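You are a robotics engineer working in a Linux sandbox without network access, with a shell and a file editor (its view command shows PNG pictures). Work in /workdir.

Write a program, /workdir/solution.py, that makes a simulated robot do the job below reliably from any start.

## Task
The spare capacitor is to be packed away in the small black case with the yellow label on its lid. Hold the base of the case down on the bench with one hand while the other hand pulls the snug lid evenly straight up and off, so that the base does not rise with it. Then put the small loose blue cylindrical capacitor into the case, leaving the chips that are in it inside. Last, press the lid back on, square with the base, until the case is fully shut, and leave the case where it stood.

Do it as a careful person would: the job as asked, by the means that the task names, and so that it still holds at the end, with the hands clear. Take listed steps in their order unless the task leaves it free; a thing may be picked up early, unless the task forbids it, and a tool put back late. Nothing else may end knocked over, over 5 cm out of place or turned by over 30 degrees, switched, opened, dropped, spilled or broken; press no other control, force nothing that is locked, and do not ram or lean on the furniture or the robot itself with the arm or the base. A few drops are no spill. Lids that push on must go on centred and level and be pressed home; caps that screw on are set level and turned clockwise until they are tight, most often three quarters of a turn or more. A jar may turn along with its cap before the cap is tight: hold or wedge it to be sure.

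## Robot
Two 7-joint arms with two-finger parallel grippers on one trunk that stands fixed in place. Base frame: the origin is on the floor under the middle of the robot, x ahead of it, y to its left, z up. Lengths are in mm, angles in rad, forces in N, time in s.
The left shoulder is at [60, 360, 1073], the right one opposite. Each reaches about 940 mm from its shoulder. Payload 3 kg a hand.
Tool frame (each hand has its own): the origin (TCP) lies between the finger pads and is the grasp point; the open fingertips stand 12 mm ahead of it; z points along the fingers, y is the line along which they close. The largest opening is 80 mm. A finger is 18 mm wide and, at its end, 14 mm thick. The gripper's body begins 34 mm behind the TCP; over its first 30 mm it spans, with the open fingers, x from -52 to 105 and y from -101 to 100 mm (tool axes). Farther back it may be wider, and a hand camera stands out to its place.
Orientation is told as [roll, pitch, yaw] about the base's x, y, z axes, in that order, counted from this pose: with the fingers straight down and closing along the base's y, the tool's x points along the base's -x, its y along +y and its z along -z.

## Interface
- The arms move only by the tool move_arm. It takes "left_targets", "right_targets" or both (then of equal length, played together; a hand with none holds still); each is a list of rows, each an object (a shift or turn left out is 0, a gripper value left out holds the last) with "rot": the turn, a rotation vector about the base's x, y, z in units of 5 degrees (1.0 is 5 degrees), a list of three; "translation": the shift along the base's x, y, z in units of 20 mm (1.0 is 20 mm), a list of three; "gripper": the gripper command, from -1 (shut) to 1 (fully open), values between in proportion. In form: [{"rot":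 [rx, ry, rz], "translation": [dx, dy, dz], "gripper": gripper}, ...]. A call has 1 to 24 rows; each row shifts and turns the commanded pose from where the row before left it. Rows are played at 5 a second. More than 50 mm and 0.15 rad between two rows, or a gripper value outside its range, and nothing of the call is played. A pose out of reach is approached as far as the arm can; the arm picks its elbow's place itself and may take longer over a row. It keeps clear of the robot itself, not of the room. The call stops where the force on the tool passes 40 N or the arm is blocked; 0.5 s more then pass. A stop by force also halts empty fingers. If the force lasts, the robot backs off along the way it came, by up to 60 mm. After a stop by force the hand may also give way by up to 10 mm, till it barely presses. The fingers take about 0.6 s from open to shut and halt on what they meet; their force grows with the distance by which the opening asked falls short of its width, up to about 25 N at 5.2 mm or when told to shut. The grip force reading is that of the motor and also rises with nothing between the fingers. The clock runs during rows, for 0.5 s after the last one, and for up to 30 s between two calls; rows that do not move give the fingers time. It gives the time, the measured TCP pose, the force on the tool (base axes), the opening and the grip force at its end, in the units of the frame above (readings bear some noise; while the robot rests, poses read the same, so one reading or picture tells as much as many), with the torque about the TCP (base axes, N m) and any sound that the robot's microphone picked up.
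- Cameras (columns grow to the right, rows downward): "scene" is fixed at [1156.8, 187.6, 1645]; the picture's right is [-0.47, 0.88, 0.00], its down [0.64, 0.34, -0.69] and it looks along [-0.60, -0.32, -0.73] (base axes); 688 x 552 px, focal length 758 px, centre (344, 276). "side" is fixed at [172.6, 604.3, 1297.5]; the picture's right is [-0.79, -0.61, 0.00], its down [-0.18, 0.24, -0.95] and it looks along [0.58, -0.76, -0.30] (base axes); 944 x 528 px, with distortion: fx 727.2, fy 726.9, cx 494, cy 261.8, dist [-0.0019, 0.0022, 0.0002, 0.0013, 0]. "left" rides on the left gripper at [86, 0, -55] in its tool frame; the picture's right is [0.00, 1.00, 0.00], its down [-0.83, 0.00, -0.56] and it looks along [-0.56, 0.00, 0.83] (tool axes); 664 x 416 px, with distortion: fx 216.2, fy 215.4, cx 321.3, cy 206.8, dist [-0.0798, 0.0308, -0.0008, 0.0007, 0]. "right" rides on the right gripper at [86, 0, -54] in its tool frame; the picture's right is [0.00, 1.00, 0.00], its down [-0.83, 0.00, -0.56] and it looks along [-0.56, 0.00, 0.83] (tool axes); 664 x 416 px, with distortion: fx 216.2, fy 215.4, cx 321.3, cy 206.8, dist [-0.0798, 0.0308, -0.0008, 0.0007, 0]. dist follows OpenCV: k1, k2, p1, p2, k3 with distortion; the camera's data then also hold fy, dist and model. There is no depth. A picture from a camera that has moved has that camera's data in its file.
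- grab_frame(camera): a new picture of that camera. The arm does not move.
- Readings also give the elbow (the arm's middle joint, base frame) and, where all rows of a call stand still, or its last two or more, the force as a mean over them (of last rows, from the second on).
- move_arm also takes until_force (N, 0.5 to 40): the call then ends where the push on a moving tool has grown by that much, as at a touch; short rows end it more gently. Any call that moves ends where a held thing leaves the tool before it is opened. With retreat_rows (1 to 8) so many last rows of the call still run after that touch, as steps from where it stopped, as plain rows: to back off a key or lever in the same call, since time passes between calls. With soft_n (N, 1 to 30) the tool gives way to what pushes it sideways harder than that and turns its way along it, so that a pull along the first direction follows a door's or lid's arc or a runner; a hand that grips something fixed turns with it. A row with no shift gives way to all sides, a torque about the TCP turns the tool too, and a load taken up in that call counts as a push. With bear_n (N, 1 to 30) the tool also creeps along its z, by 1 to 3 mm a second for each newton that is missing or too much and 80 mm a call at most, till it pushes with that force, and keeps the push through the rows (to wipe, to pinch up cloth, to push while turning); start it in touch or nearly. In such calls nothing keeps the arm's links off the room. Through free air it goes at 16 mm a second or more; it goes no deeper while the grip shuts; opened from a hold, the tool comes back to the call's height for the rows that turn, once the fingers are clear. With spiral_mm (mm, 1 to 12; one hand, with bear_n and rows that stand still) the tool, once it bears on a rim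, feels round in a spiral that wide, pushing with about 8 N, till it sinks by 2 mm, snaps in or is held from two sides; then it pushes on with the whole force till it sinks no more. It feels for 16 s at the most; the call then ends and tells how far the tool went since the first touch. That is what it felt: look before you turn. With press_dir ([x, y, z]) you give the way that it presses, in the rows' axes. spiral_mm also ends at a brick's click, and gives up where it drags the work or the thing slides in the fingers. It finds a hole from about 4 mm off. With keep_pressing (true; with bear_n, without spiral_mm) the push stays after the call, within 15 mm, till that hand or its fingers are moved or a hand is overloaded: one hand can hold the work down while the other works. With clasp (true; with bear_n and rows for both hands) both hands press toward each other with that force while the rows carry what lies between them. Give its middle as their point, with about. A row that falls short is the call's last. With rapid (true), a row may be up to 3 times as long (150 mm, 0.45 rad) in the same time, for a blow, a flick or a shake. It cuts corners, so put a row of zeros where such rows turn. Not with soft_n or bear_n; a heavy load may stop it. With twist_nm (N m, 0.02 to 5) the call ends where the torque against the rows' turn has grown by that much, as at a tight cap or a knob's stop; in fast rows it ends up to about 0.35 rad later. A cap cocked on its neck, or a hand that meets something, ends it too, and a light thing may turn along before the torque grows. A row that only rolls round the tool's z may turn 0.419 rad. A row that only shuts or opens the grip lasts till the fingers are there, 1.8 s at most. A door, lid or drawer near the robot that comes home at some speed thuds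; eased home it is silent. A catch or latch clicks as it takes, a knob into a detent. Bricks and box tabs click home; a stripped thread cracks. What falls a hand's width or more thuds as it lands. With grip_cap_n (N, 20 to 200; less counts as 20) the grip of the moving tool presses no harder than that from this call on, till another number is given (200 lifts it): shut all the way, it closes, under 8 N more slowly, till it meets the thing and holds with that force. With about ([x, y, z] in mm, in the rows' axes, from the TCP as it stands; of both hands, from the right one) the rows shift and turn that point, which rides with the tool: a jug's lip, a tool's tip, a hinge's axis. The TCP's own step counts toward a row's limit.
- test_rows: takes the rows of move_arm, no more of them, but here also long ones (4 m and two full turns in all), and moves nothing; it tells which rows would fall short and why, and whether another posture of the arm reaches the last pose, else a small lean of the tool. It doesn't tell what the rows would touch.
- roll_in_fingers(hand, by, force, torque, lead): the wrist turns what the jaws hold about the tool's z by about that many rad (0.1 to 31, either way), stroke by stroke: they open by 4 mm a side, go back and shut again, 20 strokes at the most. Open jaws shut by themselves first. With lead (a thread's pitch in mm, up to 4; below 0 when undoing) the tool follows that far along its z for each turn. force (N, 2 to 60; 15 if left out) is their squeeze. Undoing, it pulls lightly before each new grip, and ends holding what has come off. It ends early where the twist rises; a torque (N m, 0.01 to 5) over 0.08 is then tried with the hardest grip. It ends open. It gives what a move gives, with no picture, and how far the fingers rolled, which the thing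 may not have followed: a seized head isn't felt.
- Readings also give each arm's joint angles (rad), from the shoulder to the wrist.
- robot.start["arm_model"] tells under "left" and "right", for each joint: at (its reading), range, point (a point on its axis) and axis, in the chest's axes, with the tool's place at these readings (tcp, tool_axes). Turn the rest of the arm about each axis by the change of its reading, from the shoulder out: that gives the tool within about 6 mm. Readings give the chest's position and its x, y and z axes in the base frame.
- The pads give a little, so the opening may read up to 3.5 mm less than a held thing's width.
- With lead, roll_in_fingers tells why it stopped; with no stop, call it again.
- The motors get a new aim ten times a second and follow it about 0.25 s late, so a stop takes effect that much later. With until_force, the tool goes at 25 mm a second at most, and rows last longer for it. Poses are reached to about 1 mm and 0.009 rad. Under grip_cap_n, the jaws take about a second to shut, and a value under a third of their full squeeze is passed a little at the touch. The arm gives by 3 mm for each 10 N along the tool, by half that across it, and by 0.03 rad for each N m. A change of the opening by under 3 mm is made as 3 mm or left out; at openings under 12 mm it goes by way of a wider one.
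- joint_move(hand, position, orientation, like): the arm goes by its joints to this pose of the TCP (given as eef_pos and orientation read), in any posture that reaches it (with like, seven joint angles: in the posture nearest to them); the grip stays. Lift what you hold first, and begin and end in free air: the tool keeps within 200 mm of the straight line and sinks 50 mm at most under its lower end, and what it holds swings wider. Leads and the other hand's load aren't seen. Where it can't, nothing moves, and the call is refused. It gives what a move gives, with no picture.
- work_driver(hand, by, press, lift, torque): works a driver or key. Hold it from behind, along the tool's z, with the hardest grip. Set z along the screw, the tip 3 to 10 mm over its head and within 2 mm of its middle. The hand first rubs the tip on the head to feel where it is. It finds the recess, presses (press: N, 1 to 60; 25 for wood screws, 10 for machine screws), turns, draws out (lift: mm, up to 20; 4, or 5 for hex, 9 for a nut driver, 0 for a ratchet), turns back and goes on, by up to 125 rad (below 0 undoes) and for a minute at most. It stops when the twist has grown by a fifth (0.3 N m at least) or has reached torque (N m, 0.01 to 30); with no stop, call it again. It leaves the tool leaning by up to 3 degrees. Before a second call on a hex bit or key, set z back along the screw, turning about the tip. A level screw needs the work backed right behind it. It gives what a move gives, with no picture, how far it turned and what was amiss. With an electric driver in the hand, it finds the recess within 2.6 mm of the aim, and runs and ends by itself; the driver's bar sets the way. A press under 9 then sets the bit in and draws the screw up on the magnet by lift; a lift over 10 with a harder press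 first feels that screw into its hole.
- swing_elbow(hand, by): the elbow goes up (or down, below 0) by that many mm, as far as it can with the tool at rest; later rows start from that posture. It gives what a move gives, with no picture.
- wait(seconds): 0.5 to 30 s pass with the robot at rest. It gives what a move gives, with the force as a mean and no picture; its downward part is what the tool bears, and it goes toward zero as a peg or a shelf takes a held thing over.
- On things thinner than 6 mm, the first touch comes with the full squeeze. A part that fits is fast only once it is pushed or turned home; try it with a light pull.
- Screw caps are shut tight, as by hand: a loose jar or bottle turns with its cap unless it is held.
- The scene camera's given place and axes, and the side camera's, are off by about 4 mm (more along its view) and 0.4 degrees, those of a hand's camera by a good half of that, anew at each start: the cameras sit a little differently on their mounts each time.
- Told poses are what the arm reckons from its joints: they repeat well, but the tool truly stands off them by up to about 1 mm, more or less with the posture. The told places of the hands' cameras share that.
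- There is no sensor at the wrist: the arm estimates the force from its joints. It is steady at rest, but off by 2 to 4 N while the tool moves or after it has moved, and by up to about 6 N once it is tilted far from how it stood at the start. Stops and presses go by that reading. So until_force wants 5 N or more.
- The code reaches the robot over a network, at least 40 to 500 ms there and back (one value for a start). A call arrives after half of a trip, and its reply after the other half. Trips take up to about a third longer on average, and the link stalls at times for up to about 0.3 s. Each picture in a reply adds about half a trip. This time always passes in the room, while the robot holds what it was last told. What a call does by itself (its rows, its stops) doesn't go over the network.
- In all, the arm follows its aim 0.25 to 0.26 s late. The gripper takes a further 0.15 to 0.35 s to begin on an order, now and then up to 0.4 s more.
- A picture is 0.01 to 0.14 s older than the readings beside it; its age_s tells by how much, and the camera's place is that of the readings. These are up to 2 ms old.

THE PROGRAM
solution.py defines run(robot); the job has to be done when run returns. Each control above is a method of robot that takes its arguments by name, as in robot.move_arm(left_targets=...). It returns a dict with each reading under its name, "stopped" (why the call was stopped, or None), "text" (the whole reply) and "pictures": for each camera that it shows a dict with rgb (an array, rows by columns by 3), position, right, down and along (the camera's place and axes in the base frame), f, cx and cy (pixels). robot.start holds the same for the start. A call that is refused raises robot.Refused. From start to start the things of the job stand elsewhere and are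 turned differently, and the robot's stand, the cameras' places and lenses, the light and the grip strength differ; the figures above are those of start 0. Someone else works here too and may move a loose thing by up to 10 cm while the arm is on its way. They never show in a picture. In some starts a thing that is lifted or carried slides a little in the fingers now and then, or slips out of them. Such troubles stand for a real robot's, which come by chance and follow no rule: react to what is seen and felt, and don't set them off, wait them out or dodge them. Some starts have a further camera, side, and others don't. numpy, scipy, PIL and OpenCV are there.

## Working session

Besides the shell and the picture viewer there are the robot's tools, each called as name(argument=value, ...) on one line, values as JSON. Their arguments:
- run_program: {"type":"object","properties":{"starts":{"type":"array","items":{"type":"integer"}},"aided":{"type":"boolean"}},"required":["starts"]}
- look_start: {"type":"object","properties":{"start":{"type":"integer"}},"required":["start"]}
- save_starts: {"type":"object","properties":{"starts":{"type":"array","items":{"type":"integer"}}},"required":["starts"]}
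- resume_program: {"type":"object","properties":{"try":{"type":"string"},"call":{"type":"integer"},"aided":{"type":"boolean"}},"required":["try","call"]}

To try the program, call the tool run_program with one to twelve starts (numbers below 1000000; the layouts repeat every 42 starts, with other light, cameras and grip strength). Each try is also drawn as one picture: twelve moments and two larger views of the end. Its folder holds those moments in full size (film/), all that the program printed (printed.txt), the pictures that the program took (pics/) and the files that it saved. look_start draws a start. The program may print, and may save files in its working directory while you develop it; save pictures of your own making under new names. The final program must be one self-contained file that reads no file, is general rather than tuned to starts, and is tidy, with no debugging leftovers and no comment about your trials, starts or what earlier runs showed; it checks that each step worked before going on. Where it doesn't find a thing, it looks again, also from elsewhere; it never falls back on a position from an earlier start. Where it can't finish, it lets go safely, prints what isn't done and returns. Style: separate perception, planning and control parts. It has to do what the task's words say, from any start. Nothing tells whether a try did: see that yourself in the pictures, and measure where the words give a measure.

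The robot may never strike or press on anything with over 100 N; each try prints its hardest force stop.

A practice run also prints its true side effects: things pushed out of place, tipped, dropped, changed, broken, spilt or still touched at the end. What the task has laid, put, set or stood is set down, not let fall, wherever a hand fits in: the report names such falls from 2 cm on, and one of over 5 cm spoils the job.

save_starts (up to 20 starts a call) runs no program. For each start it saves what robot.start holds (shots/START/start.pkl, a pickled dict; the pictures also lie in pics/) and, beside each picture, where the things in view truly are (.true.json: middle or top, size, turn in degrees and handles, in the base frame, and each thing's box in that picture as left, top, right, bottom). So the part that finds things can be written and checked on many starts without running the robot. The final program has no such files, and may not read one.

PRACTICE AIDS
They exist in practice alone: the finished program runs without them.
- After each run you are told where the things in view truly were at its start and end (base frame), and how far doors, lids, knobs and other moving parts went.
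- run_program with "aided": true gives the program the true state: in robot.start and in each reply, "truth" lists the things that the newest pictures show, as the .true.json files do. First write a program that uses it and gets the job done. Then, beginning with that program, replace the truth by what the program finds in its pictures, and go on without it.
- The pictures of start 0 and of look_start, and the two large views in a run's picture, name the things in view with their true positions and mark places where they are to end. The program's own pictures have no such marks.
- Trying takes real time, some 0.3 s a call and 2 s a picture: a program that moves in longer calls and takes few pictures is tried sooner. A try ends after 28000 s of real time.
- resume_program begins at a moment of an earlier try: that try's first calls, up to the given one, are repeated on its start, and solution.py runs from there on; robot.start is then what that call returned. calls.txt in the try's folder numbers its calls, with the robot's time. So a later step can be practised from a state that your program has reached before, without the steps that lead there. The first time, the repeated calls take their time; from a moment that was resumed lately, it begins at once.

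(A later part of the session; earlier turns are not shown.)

```bash
cd /workdir && ls && wc -l src/*.py && cat src/a_head.py src/b_see.py
```

```text
build.sh
cond.py
dev.py
exp1.py
exp2.py
exp3.py
exp4.py
exp5.py
fit2d.py
geo.py
lib0.py
m1.py
mont.py
pics
plan_test.py
runs
see_test.py
shots
solution.py
src
src_v1
start0
summ.py
t1.py
t2.py
t3.py
t4.py
t5.py
tab.py
v
  123 src/a_head.py
  461 src/b_see.py
  270 src/c_plan.py
  544 src/d_control.py
   70 src/z_dev.py
 1468 total
"""Pack the spare capacitor into the black chip case.

The left hand takes the lid and keeps it. The right hand holds the base down
while the lid comes off, fetches the capacitor, and holds the base again while
the lid is pressed home. Lengths are in mm, angles in rad, forces in N.
"""
from collections import namedtuple

import cv2
import numpy as np
from scipy.spatial.transform import Rotation

# The things. The case's frame stands on the bench under its middle, with x
# across the case and y along it. The lid's frame is the same while it is on.
BASE_SIZE = np.array([57.0, 98.0, 40.0])
LID_SIZE = np.array([58.0, 99.0, 12.0])
LABEL_SIZE = np.array([41.0, 18.4])
LABEL_OFFSET = 21.6
WALL = 3.0
FOAM_TOP = 28.0
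CHIP_TOP = 32.0
CAN_RADIUS = 5.0
CAN_LENGTH = 16.0
LEAD_LENGTH = 14.0
CASE_HEIGHT = BASE_SIZE[2] + LID_SIZE[2]

HANDS = ("left", "right")
UP = np.array([0.0, 0.0, 1.0])


class Failure(Exception):
    """A step could not be done."""


# =============================================================================
# Geometry
# =============================================================================

class Pose:
    """A place p and axes R (as columns)."""

    def __init__(self, p, R=np.eye(3)):
        self.p = np.array(p, float)
        self.R = np.array(R, float)

    def __matmul__(self, other):
        return Pose(self.p + self.R @ other.p, self.R @ other.R)

    def inverse(self):
        return Pose(-self.p @ self.R, self.R.T)

    def apply(self, points):
        return np.asarray(points) @ self.R.T + self.p

    def local(self, points):
        return (np.asarray(points) - self.p) @ self.R

    def shifted(self, shift):
        return Pose(self.p + shift, self.R)

    def raised(self, height):
        return self.shifted(height * UP)

    @property
    def yaw(self):
        return np.arctan2(self.R[1, 0], self.R[0, 0])

    @property
    def tilt(self):
        return np.arccos(np.clip(self.R[2, 2], -1, 1))


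def turn(vector):
    return Rotation.from_rotvec(vector).as_matrix()


def turn_between(start, end):
    return Rotation.from_matrix(end @ start.T).as_rotvec()


def flat_pose(p, yaw):
    return Pose(p, turn(yaw * UP))


def wrap(angle, period=2 * np.pi):
    return (angle + period / 2) % period - period / 2


def apart(one, other):
    """How far the ends of the case move between two poses, roughly."""
    return norm(one.p - other.p) + LID_SIZE[1] / 2 * norm(turn_between(one.R, other.R))


def norm(vectors):
    return np.linalg.norm(vectors, axis=-1)


def grid(*axes):
    return np.stack(np.meshgrid(*axes, indexing="ij"), -1).reshape(-1, len(axes))


class Box(namedtuple("Box", "size bottom")):
    """A box over the origin of its frame."""

    @property
    def centre(self):
        return (self.bottom + self.size[2] / 2) * UP

    @property
    def corners(self):
        return self.centre + grid([-0.5, 0.5], [-0.5, 0.5], [-0.5, 0.5]) * self.size

    def distance(self, pose, points):
        """The signed distance of points from the box at a pose."""
        beyond = np.abs(pose.local(points) - self.centre) - self.size / 2
        return norm(np.maximum(beyond, 0)) + np.minimum(beyond.max(-1), 0)


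BASE = Box(BASE_SIZE, 0.0)
LID = Box(LID_SIZE, BASE_SIZE[2])

# The can's middle, the yaw of its axis, and the side of its leads (+1, -1, or 0 if unseen).
Capacitor = namedtuple("Capacitor", "centre yaw leads")
# =============================================================================
# Perception
# =============================================================================

WHITE = 200.0
GAMMA = 2.2
# How far a camera may sit off its told place (mm), axes (rad) and how far blur
# may move an edge in its pictures (px).
HAND_MOUNT_SPREAD = np.array([1.8, 1.8, 1.8, 0.004, 0.004, 0.004, 0.3])
FIXED_MOUNT_SPREAD = np.array([3.5, 3.5, 6.0, 0.007, 0.007, 0.007, 0.3])
ARM_SPREAD = np.array([0.4, 0.4, 0.4])
EDGE_NOISE = 0.6
# How far a thing may be off a guess at its pose: shift (mm) and turn (rad) in its own axes.
CASE_SPREAD = np.array([15, 15, 15, 1e-6, 1e-6, 0.15])
BASE_SPREAD = np.array([8, 8, 0.2, 1e-6, 1e-6, 0.1])
LOOSE_LID_SPREAD = np.array([8, 8, 6, 0.1, 0.04, 0.1])
HELD_LID_SPREAD = np.array([1.5, 3, 3, 0.025, 0.008, 0.01])


def nudged(pose, change):
    return pose @ Pose(change[:3], turn(change[3:6]))


class View:
    """A white-balanced picture with its camera. mounts holds the cameras' corrections."""

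    def __init__(self, camera, picture, mounts):
        self.camera = camera
        self.mounts = mounts
        u, _, vt = np.linalg.svd(np.stack([picture[k] for k in ("right", "down", "along")], 1))
        self.told = Pose(picture["position"], u @ vt)
        self.focal = np.array([picture["f"], picture.get("fy", picture["f"])], float)
        self.centre = np.array([picture["cx"], picture["cy"]], float)
        self.dist = np.array(picture.get("dist", np.zeros(5)), float)
        rgb = np.asarray(picture["rgb"], np.float32)[..., :3]
        sample = rgb[::3, ::3].reshape(-1, 3)
        pale = sample[np.ptp(sample, axis=1) <= 0.25 * sample.max(1)]
        level = pale.sum(1)
        white = np.median(pale[level >= np.percentile(level, 80)], axis=0)
        self.rgb = rgb * (WHITE / np.maximum(white, 1))
        self.light = self.rgb.max(2)
        self.size = np.array(rgb.shape[1::-1])

    @property
    def mount(self):
        return self.mounts.get(self.camera, np.zeros(7))

    @property
    def pose(self):
        return nudged(self.told, self.mount)

    def distort(self, xy):
        k1, k2, p1, p2, k3 = self.dist
        x, y = xy[..., 0], xy[..., 1]
        r2 = x * x + y * y
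        gain = 1 + r2 * (k1 + r2 * (k2 + r2 * k3))
        return np.stack([x * gain + 2 * p1 * x * y + p2 * (r2 + 2 * x * x),
                         y * gain + 2 * p2 * x * y + p1 * (r2 + 2 * y * y)], -1)

    def project(self, points, pose=None):
        """Pixels of points; those far out of view land far outside the picture."""
        local = (pose or self.pose).local(points)
        xy = local[..., :2] / np.maximum(local[..., 2:], 1e-3)
        wild = (norm(xy) > 2.2)[..., None]
        return np.where(wild, -1e4, self.distort(np.where(wild, 0, xy)) * self.focal + self.centre)

    def rays(self, pixels):
        seen = (np.asarray(pixels, float) - self.centre) / self.focal
        xy = seen.copy()
        for _ in range(25):
            xy += 0.5 * np.clip(seen - self.distort(xy), -0.2, 0.2)
        rays = np.concatenate([xy, np.ones_like(xy[..., :1])], -1) @ self.pose.R.T
        return rays / norm(rays)[..., None]

    def on_plane(self, pixels, height):
        """Where pixels lie on a level plane; very far off if they miss it."""
        rays, origin = self.rays(pixels), self.pose.p
        return origin + rays * (max(origin[2] - height, 1.0) / np.maximum(-rays[..., 2:], 1e-4))

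    def covers(self, pixels, margin=0):
        return ((pixels >= margin) & (pixels <= self.size - 1 - margin)).all(-1)

    def sample(self, image, pixels):
        """The image at the pixels, interpolated; zero outside the picture."""
        flat = np.asarray(pixels, np.float32).reshape(-1, 2)
        rows = -(-len(flat) // 1024)
        padded = np.resize(flat, (max(rows, 1), 1024, 2))
        values = cv2.remap(image, padded, None, cv2.INTER_LINEAR, borderValue=0)
        return values.reshape(-1)[:len(flat)].reshape(np.shape(pixels)[:-1])

    def scale(self, point):
        """Pixels for a millimetre at a point."""
        ray = point - self.pose.p
        across = np.linalg.svd(ray[None])[2][1:]
        pixels = self.project(np.vstack([point, point + across]))
        return max(np.sqrt(abs(np.linalg.det(pixels[1:] - pixels[0]))), 1e-3)

    def yellow(self):
        r, g, b = np.moveaxis(self.rgb, -1, 0)
        return (np.minimum(r, g) - b > 0.3 * r) & (g > 0.7 * r) & (g < 1.1 * r) & (r > 0.3 * WHITE)

    def blue(self):
        """How strongly each pixel has the can's deep blue rather than a lighter, greener one."""
        r, g, b = np.moveaxis(cv2.GaussianBlur(self.rgb, (0, 0), 0.6), -1, 0)
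        return np.minimum(b - r, b - g - 0.8 * (g - r))

    def pink(self):
        r, g, b = np.moveaxis(cv2.GaussianBlur(self.rgb, (0, 0), 0.8), -1, 0)
        return ((r - g > 0.16 * r) & (r - g > 8) & (b > 0.95 * g) & (b < r)).astype(np.float32)

    def bare(self):
        """The pixels that show nothing but the pale bench, shadows included."""
        rgb = cv2.medianBlur(self.rgb, 3)
        light = rgb.max(2)
        return ((light > 0.58 * WHITE) & (np.ptp(rgb, axis=2) < 0.16 * light)).astype(np.float32)


def blobs(mask, least):
    """The pixels (column, row) of each connected patch of a mask."""
    count, labels, stats, _ = cv2.connectedComponentsWithStats(mask.astype(np.uint8))
    for i in range(1, count):
        x, y, w, h, area = stats[i]
        if area >= least:
            yield np.argwhere(labels[y:y + h, x:x + w] == i)[:, ::-1] + [x, y]


# ---- The black case: outlines fitted to the edges in the pictures ----

def box_edges(box, skip=None):
    """Edges of a box as (middle, half of the edge, normals of its two faces)."""
    axes = np.eye(3)
    edges = []
    for k in range(3):
        for signs in grid([-1, 1], [-1, 1]):
            normals = signs[:, None] * np.delete(axes, k, 0)
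            if skip is None or normals[1, 2] != skip:
                edges.append((box.centre + normals.sum(0) * box.size / 2, axes[k] * box.size[k] / 2, normals))
    return edges


BASE_SHAPE = box_edges(BASE)
LID_SHAPE = box_edges(LID)
CASE_SHAPE = box_edges(BASE, skip=1) + box_edges(LID, skip=-1)


def shows_base(view, pixels, base):
    """Which pixels look toward the base."""
    rays, eye = view.rays(pixels) @ base.R + 1e-9, base.local(view.pose.p) - BASE.centre
    near, far = np.sort([(side * BASE.size / 2 - eye) / rays for side in (-1, 1)], axis=0)
    return (near.max(-1) < far.min(-1)) & (far.min(-1) > 0)


def outline(view, camera, shape, pose, base=None):
    """Points on a shape's outline: in its own frame, in the picture, and their outward normals.

    With base, those are left out that would be black against the black base.
    """
    eye = pose.local(camera.p)
    points, along, outward = [], [], []
    for middle, half, normals in shape:
        facing = normals @ (eye - middle)
        if facing[0] * facing[1] < 0:
            ends = view.project(pose.apply([middle - half, middle + half]), camera)
            count = int(np.clip(norm(ends[1] - ends[0]) / 3, 2, 14))
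            points += [middle + t * half for t in np.linspace(-0.85, 0.85, count)]
            along += [half / norm(half)] * count
            outward += [normals.sum(0)] * count
    points, along, outward = (np.reshape(rows, (-1, 3)) for rows in (points, along, outward))
    pixels, ahead, beside = (view.project(pose.apply(points + 0.2 * d), camera) for d in (0, along, outward))
    normal = (ahead - pixels)[:, ::-1] * [1, -1]
    normal *= np.sign((normal * (beside - pixels)).sum(1))[:, None] / np.maximum(norm(normal), 1e-9)[:, None]
    shown = view.covers(pixels, 4)
    if base:
        shown[shown] = ~shows_base(view, pixels[shown] + 3 * normal[shown], base)
    return points[shown], pixels[shown], normal[shown]


def find_edges(view, pixels, normals, width):
    """How far along each normal black gives way to a brighter ground; nan where it does not."""
    steps = np.arange(-width - 3, width + 3.1, 0.5)
    profile = view.sample(view.light, pixels[:, None] + steps[:, None] * normals[:, None])
    level = (profile[:, :-2] + profile[:, 1:-1] + profile[:, 2:]) / 3
    inside, outside = level[:, :-10], level[:, 10:]
    contrast = np.where((inside < 0.36 * WHITE) & (outside > 1.8 * inside + 0.1 * WHITE), outside - inside, 0)
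    best = (contrast * (1 - 0.3 * (steps[6:-6] / width) ** 2)).argmax(1)
    rows = np.arange(len(pixels))
    dark, bright = inside[rows, best, None] ** GAMMA, outside[rows, best, None] ** GAMMA
    window = profile[rows[:, None], best[:, None] + np.arange(2, 11)] ** GAMMA
    share = np.clip((window - dark) / np.maximum(bright - dark, 1), 0, 1)
    return np.where(contrast[rows, best] > 0, steps[best + 6] + 2.25 - 0.5 * share.sum(1), np.nan)


def agreement(views, shape, pose, base=None, within=1.5):
    """The share of a shape's outline that lies on edges, for each view; the best comes first."""
    shares = []
    for view in views:
        _, pixels, normals = outline(view, view.pose, shape, pose, base)
        hits = np.abs(find_edges(view, pixels, normals, within + 1.5)) <= within
        shares.append(hits.sum() / max(len(hits), 20))
    return sorted(shares, reverse=True)


def fit_outline(views, shape, guess, spread, base=None, widths=(10, 6, 4, 2.5), calibrate=False):
    """Move a pose, within spread (6 values), till the shape's outline lies on the edges.

    With calibrate, the cameras' mounts are fitted along with it and kept.
    """
    cameras = sorted({view.camera for view in views}) if calibrate else []
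    spreads = ([np.asarray(spread, float)] + [ARM_SPREAD] * len(views)
               + [HAND_MOUNT_SPREAD if camera in HANDS else FIXED_MOUNT_SPREAD for camera in cameras])
    cuts = np.cumsum([len(s) for s in spreads])[:-1]
    spreads = np.concatenate(spreads)

    def unpack(x):
        change, *rest = np.split(x * spreads, cuts)
        mounts = {**views[0].mounts, **dict(zip(cameras, rest[len(views):]))}
        used = [mounts.get(view.camera, np.zeros(7)) for view in views]
        placed = [nudged(view.told, mount).shifted(shift) for view, mount, shift in zip(views, used, rest)]
        return nudged(guess, change), placed, [mount[6] for mount in used], mounts

    def residuals(x, matches):
        pose, placed, blur, _ = unpack(x)
        return np.concatenate([
            ((view.project(pose.apply(points), camera) - found) * normals).sum(1) + bias
            for view, camera, bias, (points, found, normals) in zip(views, placed, blur, matches)]) / EDGE_NOISE

    x = np.zeros(len(spreads))
    if calibrate:
        x[-7 * len(cameras):] = np.concatenate([views[0].mounts.get(c, np.zeros(7)) for c in cameras])
        x /= spreads
    for width in widths:
        pose, placed, _, _ = unpack(x)
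        matches = []
        for view, camera in zip(views, placed):
            points, pixels, normals = outline(view, camera, shape, pose, base)
            offset = find_edges(view, pixels, normals, width)
            hit = np.isfinite(offset)
            matches.append((points[hit], pixels[hit] + offset[hit, None] * normals[hit], normals[hit]))
        error = residuals(x, matches)
        slope = np.stack([(residuals(x + 0.01 * unit, matches) - error) / 0.01 for unit in np.eye(len(x))], 1)
        step = np.zeros(len(x))
        for tolerance in np.geomspace(width, 0.6, 6) / EDGE_NOISE:
            weighted = slope.T / (1 + ((error + slope @ step) / tolerance) ** 2) ** 2
            step = -np.linalg.solve(weighted @ slope + np.eye(len(x)), weighted @ error + x)
        x += step
    pose, _, _, mounts = unpack(x)
    views[0].mounts.update(mounts)
    return pose


def rectangle(points):
    """The pose (x along the long side), length and width of the rectangle around level points."""
    origin = points.mean(0)
    corners = cv2.boxPoints(cv2.minAreaRect((points - origin)[:, :2].astype(np.float32)))
    short, long = sorted(np.diff(corners[:3], axis=0), key=norm)
    middle = origin + np.append(corners.mean(0), 0)
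    return flat_pose(middle, wrap(np.arctan2(long[1], long[0]), np.pi)), norm(long), norm(short)


def yellow_patches(view):
    """The outlines of yellow patches on a black ground."""
    mask = cv2.morphologyEx(view.yellow().astype(np.uint8), cv2.MORPH_CLOSE, np.ones((3, 3), np.uint8))
    for pixels in blobs(mask, 12):
        middle = pixels.mean(0)
        hull = cv2.convexHull(pixels.astype(np.float32))[:, 0]
        around = hull + (hull - middle) * (0.15 + 2.0 / np.maximum(norm(hull - middle), 1))[:, None]
        if np.median(view.sample(view.light, around)) < 0.4 * WHITE:
            yield hull


def find_labels(views):
    """Level poses of the yellow patches that two views agree on and that are as long as the label."""
    patches = [(view, hull, view.rays((hull.min(0) + hull.max(0)) / 2))
               for view in views for hull in yellow_patches(view)]
    for i, (view, hull, ray) in enumerate(patches):
        for other, other_hull, other_ray in patches[:i]:
            if norm(np.cross(ray, other_ray)) < 0.25:
                continue
            far = np.linalg.lstsq(np.stack([ray, -other_ray], 1), other.pose.p - view.pose.p, rcond=None)[0]
            points = np.array([view.pose.p + far[0] * ray, other.pose.p + far[1] * other_ray])
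            if far.min() > 0 and norm(points[0] - points[1]) < 25:
                for seer, pixels in ((view, hull), (other, other_hull)):
                    label, length, width = rectangle(seer.on_plane(pixels, points[:, 2].mean()))
                    if 0.7 < length / LABEL_SIZE[0] < 1.35 and 0.3 < width / LABEL_SIZE[1] < 1.8:
                        yield label


def lid_guesses(views, slopes):
    """Poses that the lid may have, by its label, which lies off its middle toward either end."""
    return [label @ Pose(np.zeros(3), turn([slope, 0, 0])) @ Pose([0, side * LABEL_OFFSET, -CASE_HEIGHT])
            for label in find_labels(views) for slope in slopes for side in (-1, 1)]


def find_case(views):
    """The shut case, or None. The cameras' mounts are fitted on it."""
    guesses = lid_guesses(views, [0.0])
    if not guesses:
        return None
    guess = max(guesses, key=lambda pose: sum(agreement(views, CASE_SHAPE, pose, within=5)))
    case = fit_outline(views, CASE_SHAPE, guess, CASE_SPREAD, widths=(12, 8, 5, 2.5), calibrate=True)
    return case if agreement(views, CASE_SHAPE, case)[1] > 0.5 else None


def find_base(views, expected):
    """The open base, where it is expected or else by its pink foam; or None."""
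    def guesses():
        yield expected
        for view in views:
            for pixels in blobs(view.pink() > 0.5, 150):
                foam, length, width = rectangle(view.on_plane(pixels, expected.p[2] + FOAM_TOP))
                if 60 < length < 105 and 25 < width < 60:
                    yield flat_pose(foam.p - FOAM_TOP * UP, wrap(foam.yaw + np.pi / 2, np.pi))

    for guess in guesses():
        base = fit_outline(views, BASE_SHAPE, guess, BASE_SPREAD)
        if agreement(views, BASE_SHAPE, base)[0] > 0.65:
            return base
    return None


def find_loose_lid(views, base):
    """The lid where it lies with its label up, on the bench, on the base or leaning on it; or None."""
    def rests(lid):
        low = lid.apply(LID.corners)[:, 2].min() - base.p[2]
        return -8 < low < BASE_SIZE[2] + 10

    guesses = sorted(filter(rests, lid_guesses(views, np.radians(np.arange(-48, 49, 12)))),
                     key=lambda lid: -sum(agreement(views, LID_SHAPE, lid, base, within=4)))
    fits = [fit_outline(views, LID_SHAPE, guess, LOOSE_LID_SPREAD, base) for guess in guesses[:5]]
    lid = max(filter(rests, fits), key=lambda lid: sum(agreement(views, LID_SHAPE, lid, base)), default=None)
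    return lid if lid and agreement(views, LID_SHAPE, lid, base)[1] > 0.4 else None


def find_held_lid(views, expected, base):
    """The lid in the fingers, where it may have slid down; or None."""
    guess = max((expected.raised(height) for height in np.arange(-12, 4, 1.0)),
                key=lambda lid: sum(agreement(views, LID_SHAPE, lid, base, within=2.5)))
    lid = fit_outline(views, LID_SHAPE, guess, HELD_LID_SPREAD, base)
    return lid if agreement(views, LID_SHAPE, lid, base)[0] > 0.4 else None


# ---- The capacitor ----

def can_points(x, y, yaw, height):
    ring = np.linspace(0, 2 * np.pi, 20, endpoint=False)
    local = [(end * CAN_LENGTH / 2, CAN_RADIUS * np.cos(a), CAN_RADIUS * np.sin(a))
             for end in (-1, 1) for a in ring]
    return flat_pose([x, y, height], yaw).apply(local)


def fit_can(view, pixels, height):
    """The lying can whose outline matches a blue patch: centre, yaw and misfit (mm)."""
    angles = np.linspace(0, 2 * np.pi, 24, endpoint=False)
    directions = np.stack([np.cos(angles), np.sin(angles)])
    seen = (pixels @ directions).max(0)
    start = view.on_plane((pixels.min(0) + pixels.max(0)) / 2, height)

    def misfit(x):
        return (view.project(can_points(*x[:3], height)) @ directions).max(0) + x[3] - seen

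    fits = []
    for yaw in np.arange(4) * np.pi / 4:
        x = np.array([start[0], start[1], yaw, 0.0])
        for _ in range(8):
            error = misfit(x)
            slope = np.stack([(misfit(x + 0.02 * unit) - error) / 0.02 for unit in np.eye(4)], 1)
            x -= np.clip(np.linalg.solve(slope.T @ slope + np.diag([0.1, 0.1, 2.0, 0.1]), slope.T @ error),
                         [-3, -3, -0.4, -3], [3, 3, 0.4, 3])
        error = misfit(x)
        fits.append((np.sqrt(np.mean(error ** 2)), x))
    error, x = min(fits, key=lambda fit: fit[0])
    return np.array([x[0], x[1], height]), x[2], error / view.scale(start), x[3] / view.scale(start)


def lead_side(view, centre, yaw):
    """At which end of the can two thin wires stand out from the ground; 0 if unclear."""
    if view.scale(centre) < 1.2:
        return 0
    can, strength = flat_pose(centre, yaw), []
    for side in (1, -1):
        best = 0.0
        for slant in np.linspace(-0.2, 0.2, 5):
            along, across = np.meshgrid(np.arange(14, 21.0), np.arange(-7, 7.1, 0.5), indexing="ij")
            patch = np.stack([side * along, across + slant * along, 0 * along], -1)
            profile = np.median(view.sample(view.light, view.project(can.apply(patch))), axis=0)
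            ridge = np.abs(profile[3:-3] - (profile[:-6] + profile[6:]) / 2)
            best = max(best, np.minimum(ridge[:-10], ridge[10:]).max())
        strength.append(best)
    if max(strength) < 8 or max(strength) < 2.5 * min(strength):
        return 0
    return 1 if strength[0] > strength[1] else -1


def find_cans(view, height):
    """Blue patches with the size and outline of the can lying at this height."""
    blue = view.blue()
    weak = ((blue > 11) & (blue > 0.07 * view.light)).astype(np.uint8)
    for patch in blobs(cv2.dilate(weak, np.ones((5, 5), np.uint8)), 30):
        patch = patch[weak[patch[:, 1], patch[:, 0]] > 0]
        values = blue[patch[:, 1], patch[:, 0]]
        peak = np.percentile(values, 85)
        pixels = patch[values > 0.4 * peak].astype(float)
        place = view.on_plane(pixels.mean(0), height)
        if peak < 18 or len(pixels) < 8 or norm(place - SHOULDER["right"]) > 1300:
            continue
        area = cv2.contourArea(cv2.convexHull(pixels.astype(np.float32))) / view.scale(place) ** 2
        if 45 < area < 300 and view.covers(pixels, 2).all():
            centre, yaw, misfit, swell = fit_can(view, pixels, height)
            if misfit < 1.3 and abs(swell) < 1.0 + 1.2 / view.scale(place):
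                yield Capacitor(centre, yaw, lead_side(view, centre, yaw))


def find_capacitors(views, bench):
    """Blue cans that lie by themselves on a bright ground; the most convincing comes first."""
    ring = np.array([(r * np.cos(a), r * np.sin(a), -CAN_RADIUS)
                     for r in (16, 22, 30) for a in np.linspace(0, 2 * np.pi, 16, endpoint=False)])
    sightings = []
    for view in views:
        for can in find_cans(view, bench + CAN_RADIUS):
            alone = np.mean(view.sample(view.light, view.project(can.centre + ring)) > 0.5 * WHITE)
            if alone > 0.45:
                sightings.append((alone * view.scale(can.centre), can))
    groups = []
    for weight, can in sorted(sightings, key=lambda sighting: -sighting[0]):
        same = [group for group in groups if norm(group[1].centre - can.centre) < 20]
        if same:
            same[0][0] += weight
        else:
            groups.append([weight, can])
    return [can for _, can in sorted(groups, key=lambda group: -group[0])]


# ---- The bench and the inside of the case ----

class Ground:
    """Where some pictures show the bench top to be bare."""

    def __init__(self, views, height):
        self.masks = [(view, view.bare()) for view in views]
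        self.height = height

    def bare(self, points):
        points = np.array(points, float)
        points[..., 2] = self.height
        return np.max([view.sample(mask, view.project(points)) for view, mask in self.masks], axis=0) > 0.5


def find_bed(view, base):
    """Where along the open base a strip of foam lies most free from wall to wall."""
    along = np.arange(-36, 36.1, 1.0)
    strip = base.apply(grid(np.arange(-13, 13.1, 2.0), along, [FOAM_TOP]))
    free = view.sample(view.pink(), view.project(strip)).reshape(-1, len(along)).mean(0)
    window = np.convolve(free, np.hanning(25) / np.hanning(25).sum(), "same")
    return along[(window - 0.004 * np.abs(along)).argmax()]


def lies_in_case(view, base):
    """Whether a view from above shows the can's blue between the walls of the base."""
    inside = BASE_SIZE[:2] / 2 - WALL
    points = base.apply(grid(*(np.arange(-half, half, 1.0) for half in inside), [FOAM_TOP + CAN_RADIUS]))
    return (view.sample(view.blue(), view.project(points)) > 14).sum() > 0.3 * CAN_LENGTH * 2 * CAN_RADIUS
```

```bash
cd /workdir && cat src/c_plan.py
```

```text
# =============================================================================
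# Planning
# =============================================================================

SHOULDER = {"left": np.array([60.0, 360.0, 1073.0]), "right": np.array([60.0, -360.0, 1073.0])}
WRIST_BACK, WRIST_ASIDE = 207.0, 88.0
EASY_STRETCH, HOLD_STRETCH, FULL_STRETCH = 700.0, 713.5, 716.5
LAST_JOINT_RANGE = (-3.45, 1.88)
SPIN_MIDDLE = {"left": np.radians(-65), "right": np.radians(65)}
FINGERS_DOWN = np.diag([-1.0, 1.0, -1.0])
WIDE_OPEN = 80.0
PICK_OPENING = 24.0
RELEASE_OPENING = 19.0
TIP_CLEARANCE = 2.2


# ---- The hands and their reach ----

def hand_axes(heading, pitch, roll=0.0):
    """Tool axes with the camera's side toward heading and raised by pitch."""
    angles = np.stack(np.broadcast_arrays(heading, roll, -np.asarray(pitch)), -1)
    return Rotation.from_euler("ZXY", angles).as_matrix() @ np.diag([1.0, -1.0, -1.0])


def finger_points(opening):
    points = []
    for z, half_width, thickness in ((12, 9, 14.5), (-6, 9, 16), (-20, 10, 22), (-34, 11, 27)):
        inner, outer = opening / 2, opening / 2 + thickness
        points.append(grid([-half_width, 0, half_width], [-outer, -inner, inner, outer], [z]))
    return np.concatenate(points)


def palm_points():
    across = np.linspace(-101, 101, 13)
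    camera = [(97, -49), (110, -68), (89, -82), (76, -62), (55, -78)]
    ring = np.linspace(0, 2 * np.pi, 12, endpoint=False)
    return np.concatenate([
        grid([-21, 0, 21], across, [-34]),
        grid([-28, 28], across, [-70, -105]),
        grid([-52], [-17, 0, 17], [-45, -81]),
        [(x, y, z) for x, z in camera for y in (-13, 13)],
        [(50 * np.cos(a), 50 * np.sin(a), z) for a in ring for z in (-110, -165)],
    ])


PALM = palm_points()


def lowest(pose, points):
    return pose.apply(points)[:, 2].min()


def stretch(hand, p, R):
    """The shortest distance from the shoulder to the wrist for a tool pose."""
    z = R[..., 2]
    arm = p - WRIST_BACK * z - SHOULDER[hand]
    along = (arm * z).sum(-1)
    return np.hypot(along, norm(arm - along[..., None] * z) - WRIST_ASIDE)


def in_reach(hand, p, R, limit=FULL_STRETCH):
    """Whether the arm is long enough for a tool pose, and its last joint turns far enough."""
    arm = p - SHOULDER[hand]
    angle = np.arctan2(-(arm * R[..., 1]).sum(-1), -(arm * R[..., 0]).sum(-1))
    angle = -angle if hand == "right" else angle
    low, high = LAST_JOINT_RANGE
    return ((angle - low) % (2 * np.pi) <= high - low) & (stretch(hand, p, R) <= limit)


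def lean_and_spin(hand, R):
    """Split tool axes into a lean and a spin, unwound as the wrist allows."""
    axis = np.cross(-UP, R[:, 2])
    lean = axis / max(norm(axis), 1e-9) * np.arctan2(norm(axis), -R[2, 2])
    spin = Pose(np.zeros(3), turn(-lean) @ R @ FINGERS_DOWN).yaw
    return lean, SPIN_MIDDLE[hand] + wrap(spin - SPIN_MIDDLE[hand])


def blend(hand, start, end, step):
    """Poses from start to end, at most step mm and a row's turn apart."""
    lean0, spin0 = lean_and_spin(hand, start.R)
    lean1, spin1 = lean_and_spin(hand, end.R)
    angle = norm(lean1 - lean0) + abs(spin1 - spin0)
    count = int(np.ceil(max(norm(end.p - start.p) / step, angle / 0.135, 1)))
    return [Pose(start.p + t * (end.p - start.p),
                 turn(lean0 + t * (lean1 - lean0)) @ turn((spin0 + t * (spin1 - spin0)) * UP) @ FINGERS_DOWN)
            for t in np.arange(1, count + 1) / count]


def arch(start, end, level):
    """A way from start to end that crosses at this height or above."""
    return [pose.raised(excess(level, pose.p[2])) for pose in (start, end)] + [end]


def excess(value, limit):
    return np.maximum(value - limit, 0)


# ---- Grips on the case, in its frame ----

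def lid_grip(pitch, heading=np.pi / 2, along=2.0):
    """A grip across the lid in which the fingertips stay just above its lower edge."""
    hand = Pose([0, along, 0], hand_axes(heading, pitch))
    return hand.raised(LID.bottom + 1.0 - lowest(hand, finger_points(WIDE_OPEN)))


# The hands lean away from each other, so that both fit on the case at once.
LID_GRIP = lid_grip(np.radians(-40))
BASE_GRIP = Pose([0, -46, 26], hand_axes(np.pi / 2, np.radians(50)))
RIGHT_WATCHING = BASE_GRIP.shifted([0, -40, 20])
RIGHT_ABOVE = BASE_GRIP.shifted([0, -80, 100])
RIGHT_ASIDE = BASE_GRIP.shifted([0, -170, 110])
LEFT_ABOVE = LID_GRIP.shifted([0, 60, 100])


def grip_depth(lid_in_hand):
    """How far the fingertips reach down the sides of the lid."""
    return CASE_HEIGHT - lowest(lid_in_hand.inverse(), finger_points(WIDE_OPEN))


def plan_lid_pick(lid, base, home):
    """A grip on the loose lid that can also press it on and slide the case home; or None."""
    fingers = finger_points(WIDE_OPEN)
    best, least = None, np.inf
    for side, lean, along in grid([1, -1], np.arange(-20, 51, 5), np.arange(-28, 29, 7)):
        grip = lid_grip(-side * np.radians(lean), side * np.pi / 2, along)
        pick, press, last = lid @ grip, base @ grip, home @ grip
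        gap = BASE.distance(base, pick.apply(np.concatenate([fingers, PALM]))).min()
        cost = ((lean - 30) / 20) ** 2 + (along / 12) ** 2 + 3 * (side < 0) + (excess(8, gap) / 3) ** 2
        clear = gap > 2 and lowest(pick, fingers) > base.p[2] - 1 and lowest(pick, PALM) > base.p[2] + 6
        if cost < least and clear and all(in_reach("left", pose.p, pose.R) for pose in (pick, press, last)):
            best, least = grip, cost
    return best


def plan_lid_rest(lid, lid_in_hand, bench):
    """The hand's pose that sets the lid on the bench, one end first if the palm needs the room."""
    for slope in np.radians(np.arange(0, 16)):
        rest = flat_pose(lid.p, lid.yaw) @ Pose(np.zeros(3), turn([slope, 0, 0]))
        rest = rest.raised(bench - lowest(rest, LID.corners))
        if lowest(rest @ lid_in_hand.inverse(), PALM) > bench + 6:
            break
    return rest @ lid_in_hand.inverse()


# ---- The capacitor ----

def pinch_point(pitch):
    """Where the can's middle comes to lie between pads that are just clear of the bench."""
    slope = abs(pitch)
    height = CAN_RADIUS - TIP_CLEARANCE
    ahead = min(height / max(np.tan(slope), 1e-6), 18 * np.cos(slope))
    middle = (ahead - height * np.tan(slope)) / 2
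    side = -1.0 if pitch >= 0 else 1.0
    level = np.array([np.cos(pitch), 0, np.sin(pitch)])
    up = np.array([np.sin(pitch), 0, -np.cos(pitch)])
    return np.array([9 * side, 0, 12]) - side * middle * level + height * up


def can_underside(pitch):
    """Points on the underside of the held can and its leads, in the tool's frame."""
    level = np.array([np.cos(pitch), 0, np.sin(pitch)])
    up = np.array([np.sin(pitch), 0, -np.cos(pitch)])
    ends = np.array([-1, 1])[:, None] * level
    return pinch_point(pitch) + np.concatenate([
        ends * CAN_LENGTH / 2 - CAN_RADIUS * up, ends * (CAN_LENGTH / 2 + LEAD_LENGTH) - 2.5 * up])


def plan_release(hand, base, bed, pitch):
    """The best (cost, tool pose) that lays a can, picked at this pitch, on the bed.

    bed is the place along the base where the foam is free. The can is to lie
    across the base, let go from as low as the chips allow.
    """
    side, skew, nod, roll = grid([0, np.pi], np.radians(np.arange(-24, 25, 6)),
                                 np.radians(np.arange(-20, 21, 5)), np.radians(np.arange(-12, 13, 4))).T
    R = hand_axes(base.yaw + side + skew, pitch + nod, roll)
    centre = pinch_point(pitch)

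    def drop(points):
        return -(R[:, 2] @ (points - centre).T).min(1)

    can_drop = drop(can_underside(pitch))
    height = np.maximum.reduce([FOAM_TOP + 1.0 + can_drop,
                                CHIP_TOP + TIP_CLEARANCE + drop(finger_points(RELEASE_OPENING)),
                                BASE_SIZE[2] + 4.0 + drop(PALM[np.abs(PALM[:, 0]) < 60]),
                                20.0 + drop(PALM)])
    p = base.apply([0, bed, 0]) + height[:, None] * UP - R @ centre
    fall = height - can_drop - FOAM_TOP
    cost = ((fall / 5) ** 2 + (skew / np.radians(16)) ** 2 + (nod / np.radians(12)) ** 2
            + (roll / np.radians(8)) ** 2 + (excess(stretch(hand, p, R), EASY_STRETCH) / 10) ** 2)
    cost[(fall > 12) | ~in_reach(hand, p, R)] = np.inf
    best = cost.argmin()
    return cost[best], Pose(p[best], R[best])


Pick = namedtuple("Pick", "cost hand pose pitch")


def plan_picks(hand, capacitor, base, bed=0.0, lid=None):
    """Ways to take the capacitor from the bench and lay it in the base, best first.

    The jaws close across the can, or up to some skew off that where the arm's
    reach, the base or the loose lid asks for it.
    """
    pitches = np.radians(np.arange(-25, 46, 5))
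    skews = np.radians([0, -7, 7, -14, 14, -21, 21, -28, 28, -36, 36, -45, 45])
    side, skew, index, roll = grid([0, np.pi], skews, np.arange(len(pitches)),
                                   np.radians([0, -2.5, 2.5, -5, 5])).T
    index = index.astype(int)
    pitch = pitches[index]
    R = hand_axes(capacitor.yaw + side + skew, pitch, roll)
    fingers = finger_points(PICK_OPENING)
    centres = np.array([pinch_point(angle) for angle in pitches])[index]
    p = capacitor.centre - np.einsum("nij,nj->ni", R, centres)
    p[:, 2] = capacitor.centre[2] - CAN_RADIUS + TIP_CLEARANCE - (R[:, 2] @ fingers.T).min(1)
    release = np.array([plan_release(hand, base, bed, angle)[0] for angle in pitches])
    cost = ((skew / np.radians(14)) ** 2 + (pitch / np.radians(28)) ** 2 + (roll / np.radians(3)) ** 2
            + excess(-pitch, 0) + (excess(stretch(hand, p, R), EASY_STRETCH) / 12) ** 2 + release[index])
    usable = np.flatnonzero(in_reach(hand, p, R) & np.isfinite(cost))
    points = p[usable, None] + np.concatenate([fingers, PALM]) @ R[usable].transpose(0, 2, 1)
    gap = BASE.distance(base, points).min(-1)
    if lid:
        gap = np.minimum(gap, LID.distance(lid, points).min(-1))
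    cost[usable] += (excess(11, gap) / 4) ** 2
    usable = usable[gap > 3]
    return [Pick(cost[i], hand, Pose(p[i], R[i]), pitch[i]) for i in usable[np.argsort(cost[usable])]]


# ---- Where to work ----

def can_hold(spot):
    grips = {"left": spot @ LID_GRIP, "right": spot @ BASE_GRIP}
    return all(in_reach(hand, grip.p, grip.R, HOLD_STRETCH) for hand, grip in grips.items())


def can_slide(case, spot, capacitor, ground):
    """Whether the case stays on bare bench, and off the capacitor, on its way to a spot."""
    way = [flat_pose(case.p + t * (spot.p - case.p), case.yaw + t * wrap(spot.yaw - case.yaw))
           for t in np.linspace(0, 1, 9)]
    if capacitor:
        gaps = [BASE.distance(pose, capacitor.centre) for pose in way]
        if min(gaps) < min(gaps[0], CAN_LENGTH / 2 + LEAD_LENGTH + 5) - 0.1:
            return False
    sole = grid(np.linspace(-0.5, 0.5, 7), np.linspace(-0.5, 0.5, 11), [0]) * (BASE_SIZE + 8)
    swept = np.concatenate([pose.apply(sole) for pose in way])
    fresh = swept[BASE.distance(case, swept) > 12]
    return len(fresh) == 0 or ground.bare(fresh).mean() > 0.93


def plan_work_spot(case, capacitor, ground):
    """Where to work on the case: where it stands, unless reach or the capacitor asks for a slide."""
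    moves = grid(np.arange(-64, 41, 2.0), np.arange(-160, 161, 8.0), np.radians(np.arange(-40, 41, 10)))
    efforts = norm(moves[:, :2]) / 8 + 30 * np.abs(moves[:, 2]) + 6 * moves.any(1)
    best, least, tried = None, np.inf, []
    for i in np.argsort(efforts):
        if efforts[i] >= least or len(tried) > 80:
            break
        spot = flat_pose(case.p + [*moves[i, :2], 0], case.yaw + moves[i, 2])
        mark = moves[i] * [1, 1, 60]
        if (tried and norm(np.array(tried) - mark).min() < 12) or not can_hold(spot):
            continue
        if can_slide(case, spot, capacitor, ground):
            tried.append(mark)
            picks = plan_picks("right", capacitor, spot) if capacitor else []
            cost = efforts[i] + (picks[0].cost if picks else 100 * bool(capacitor))
            if cost < least:
                best, least = spot, cost
    if best is None:
        raise Failure("both hands cannot reach the case")
    return best
```

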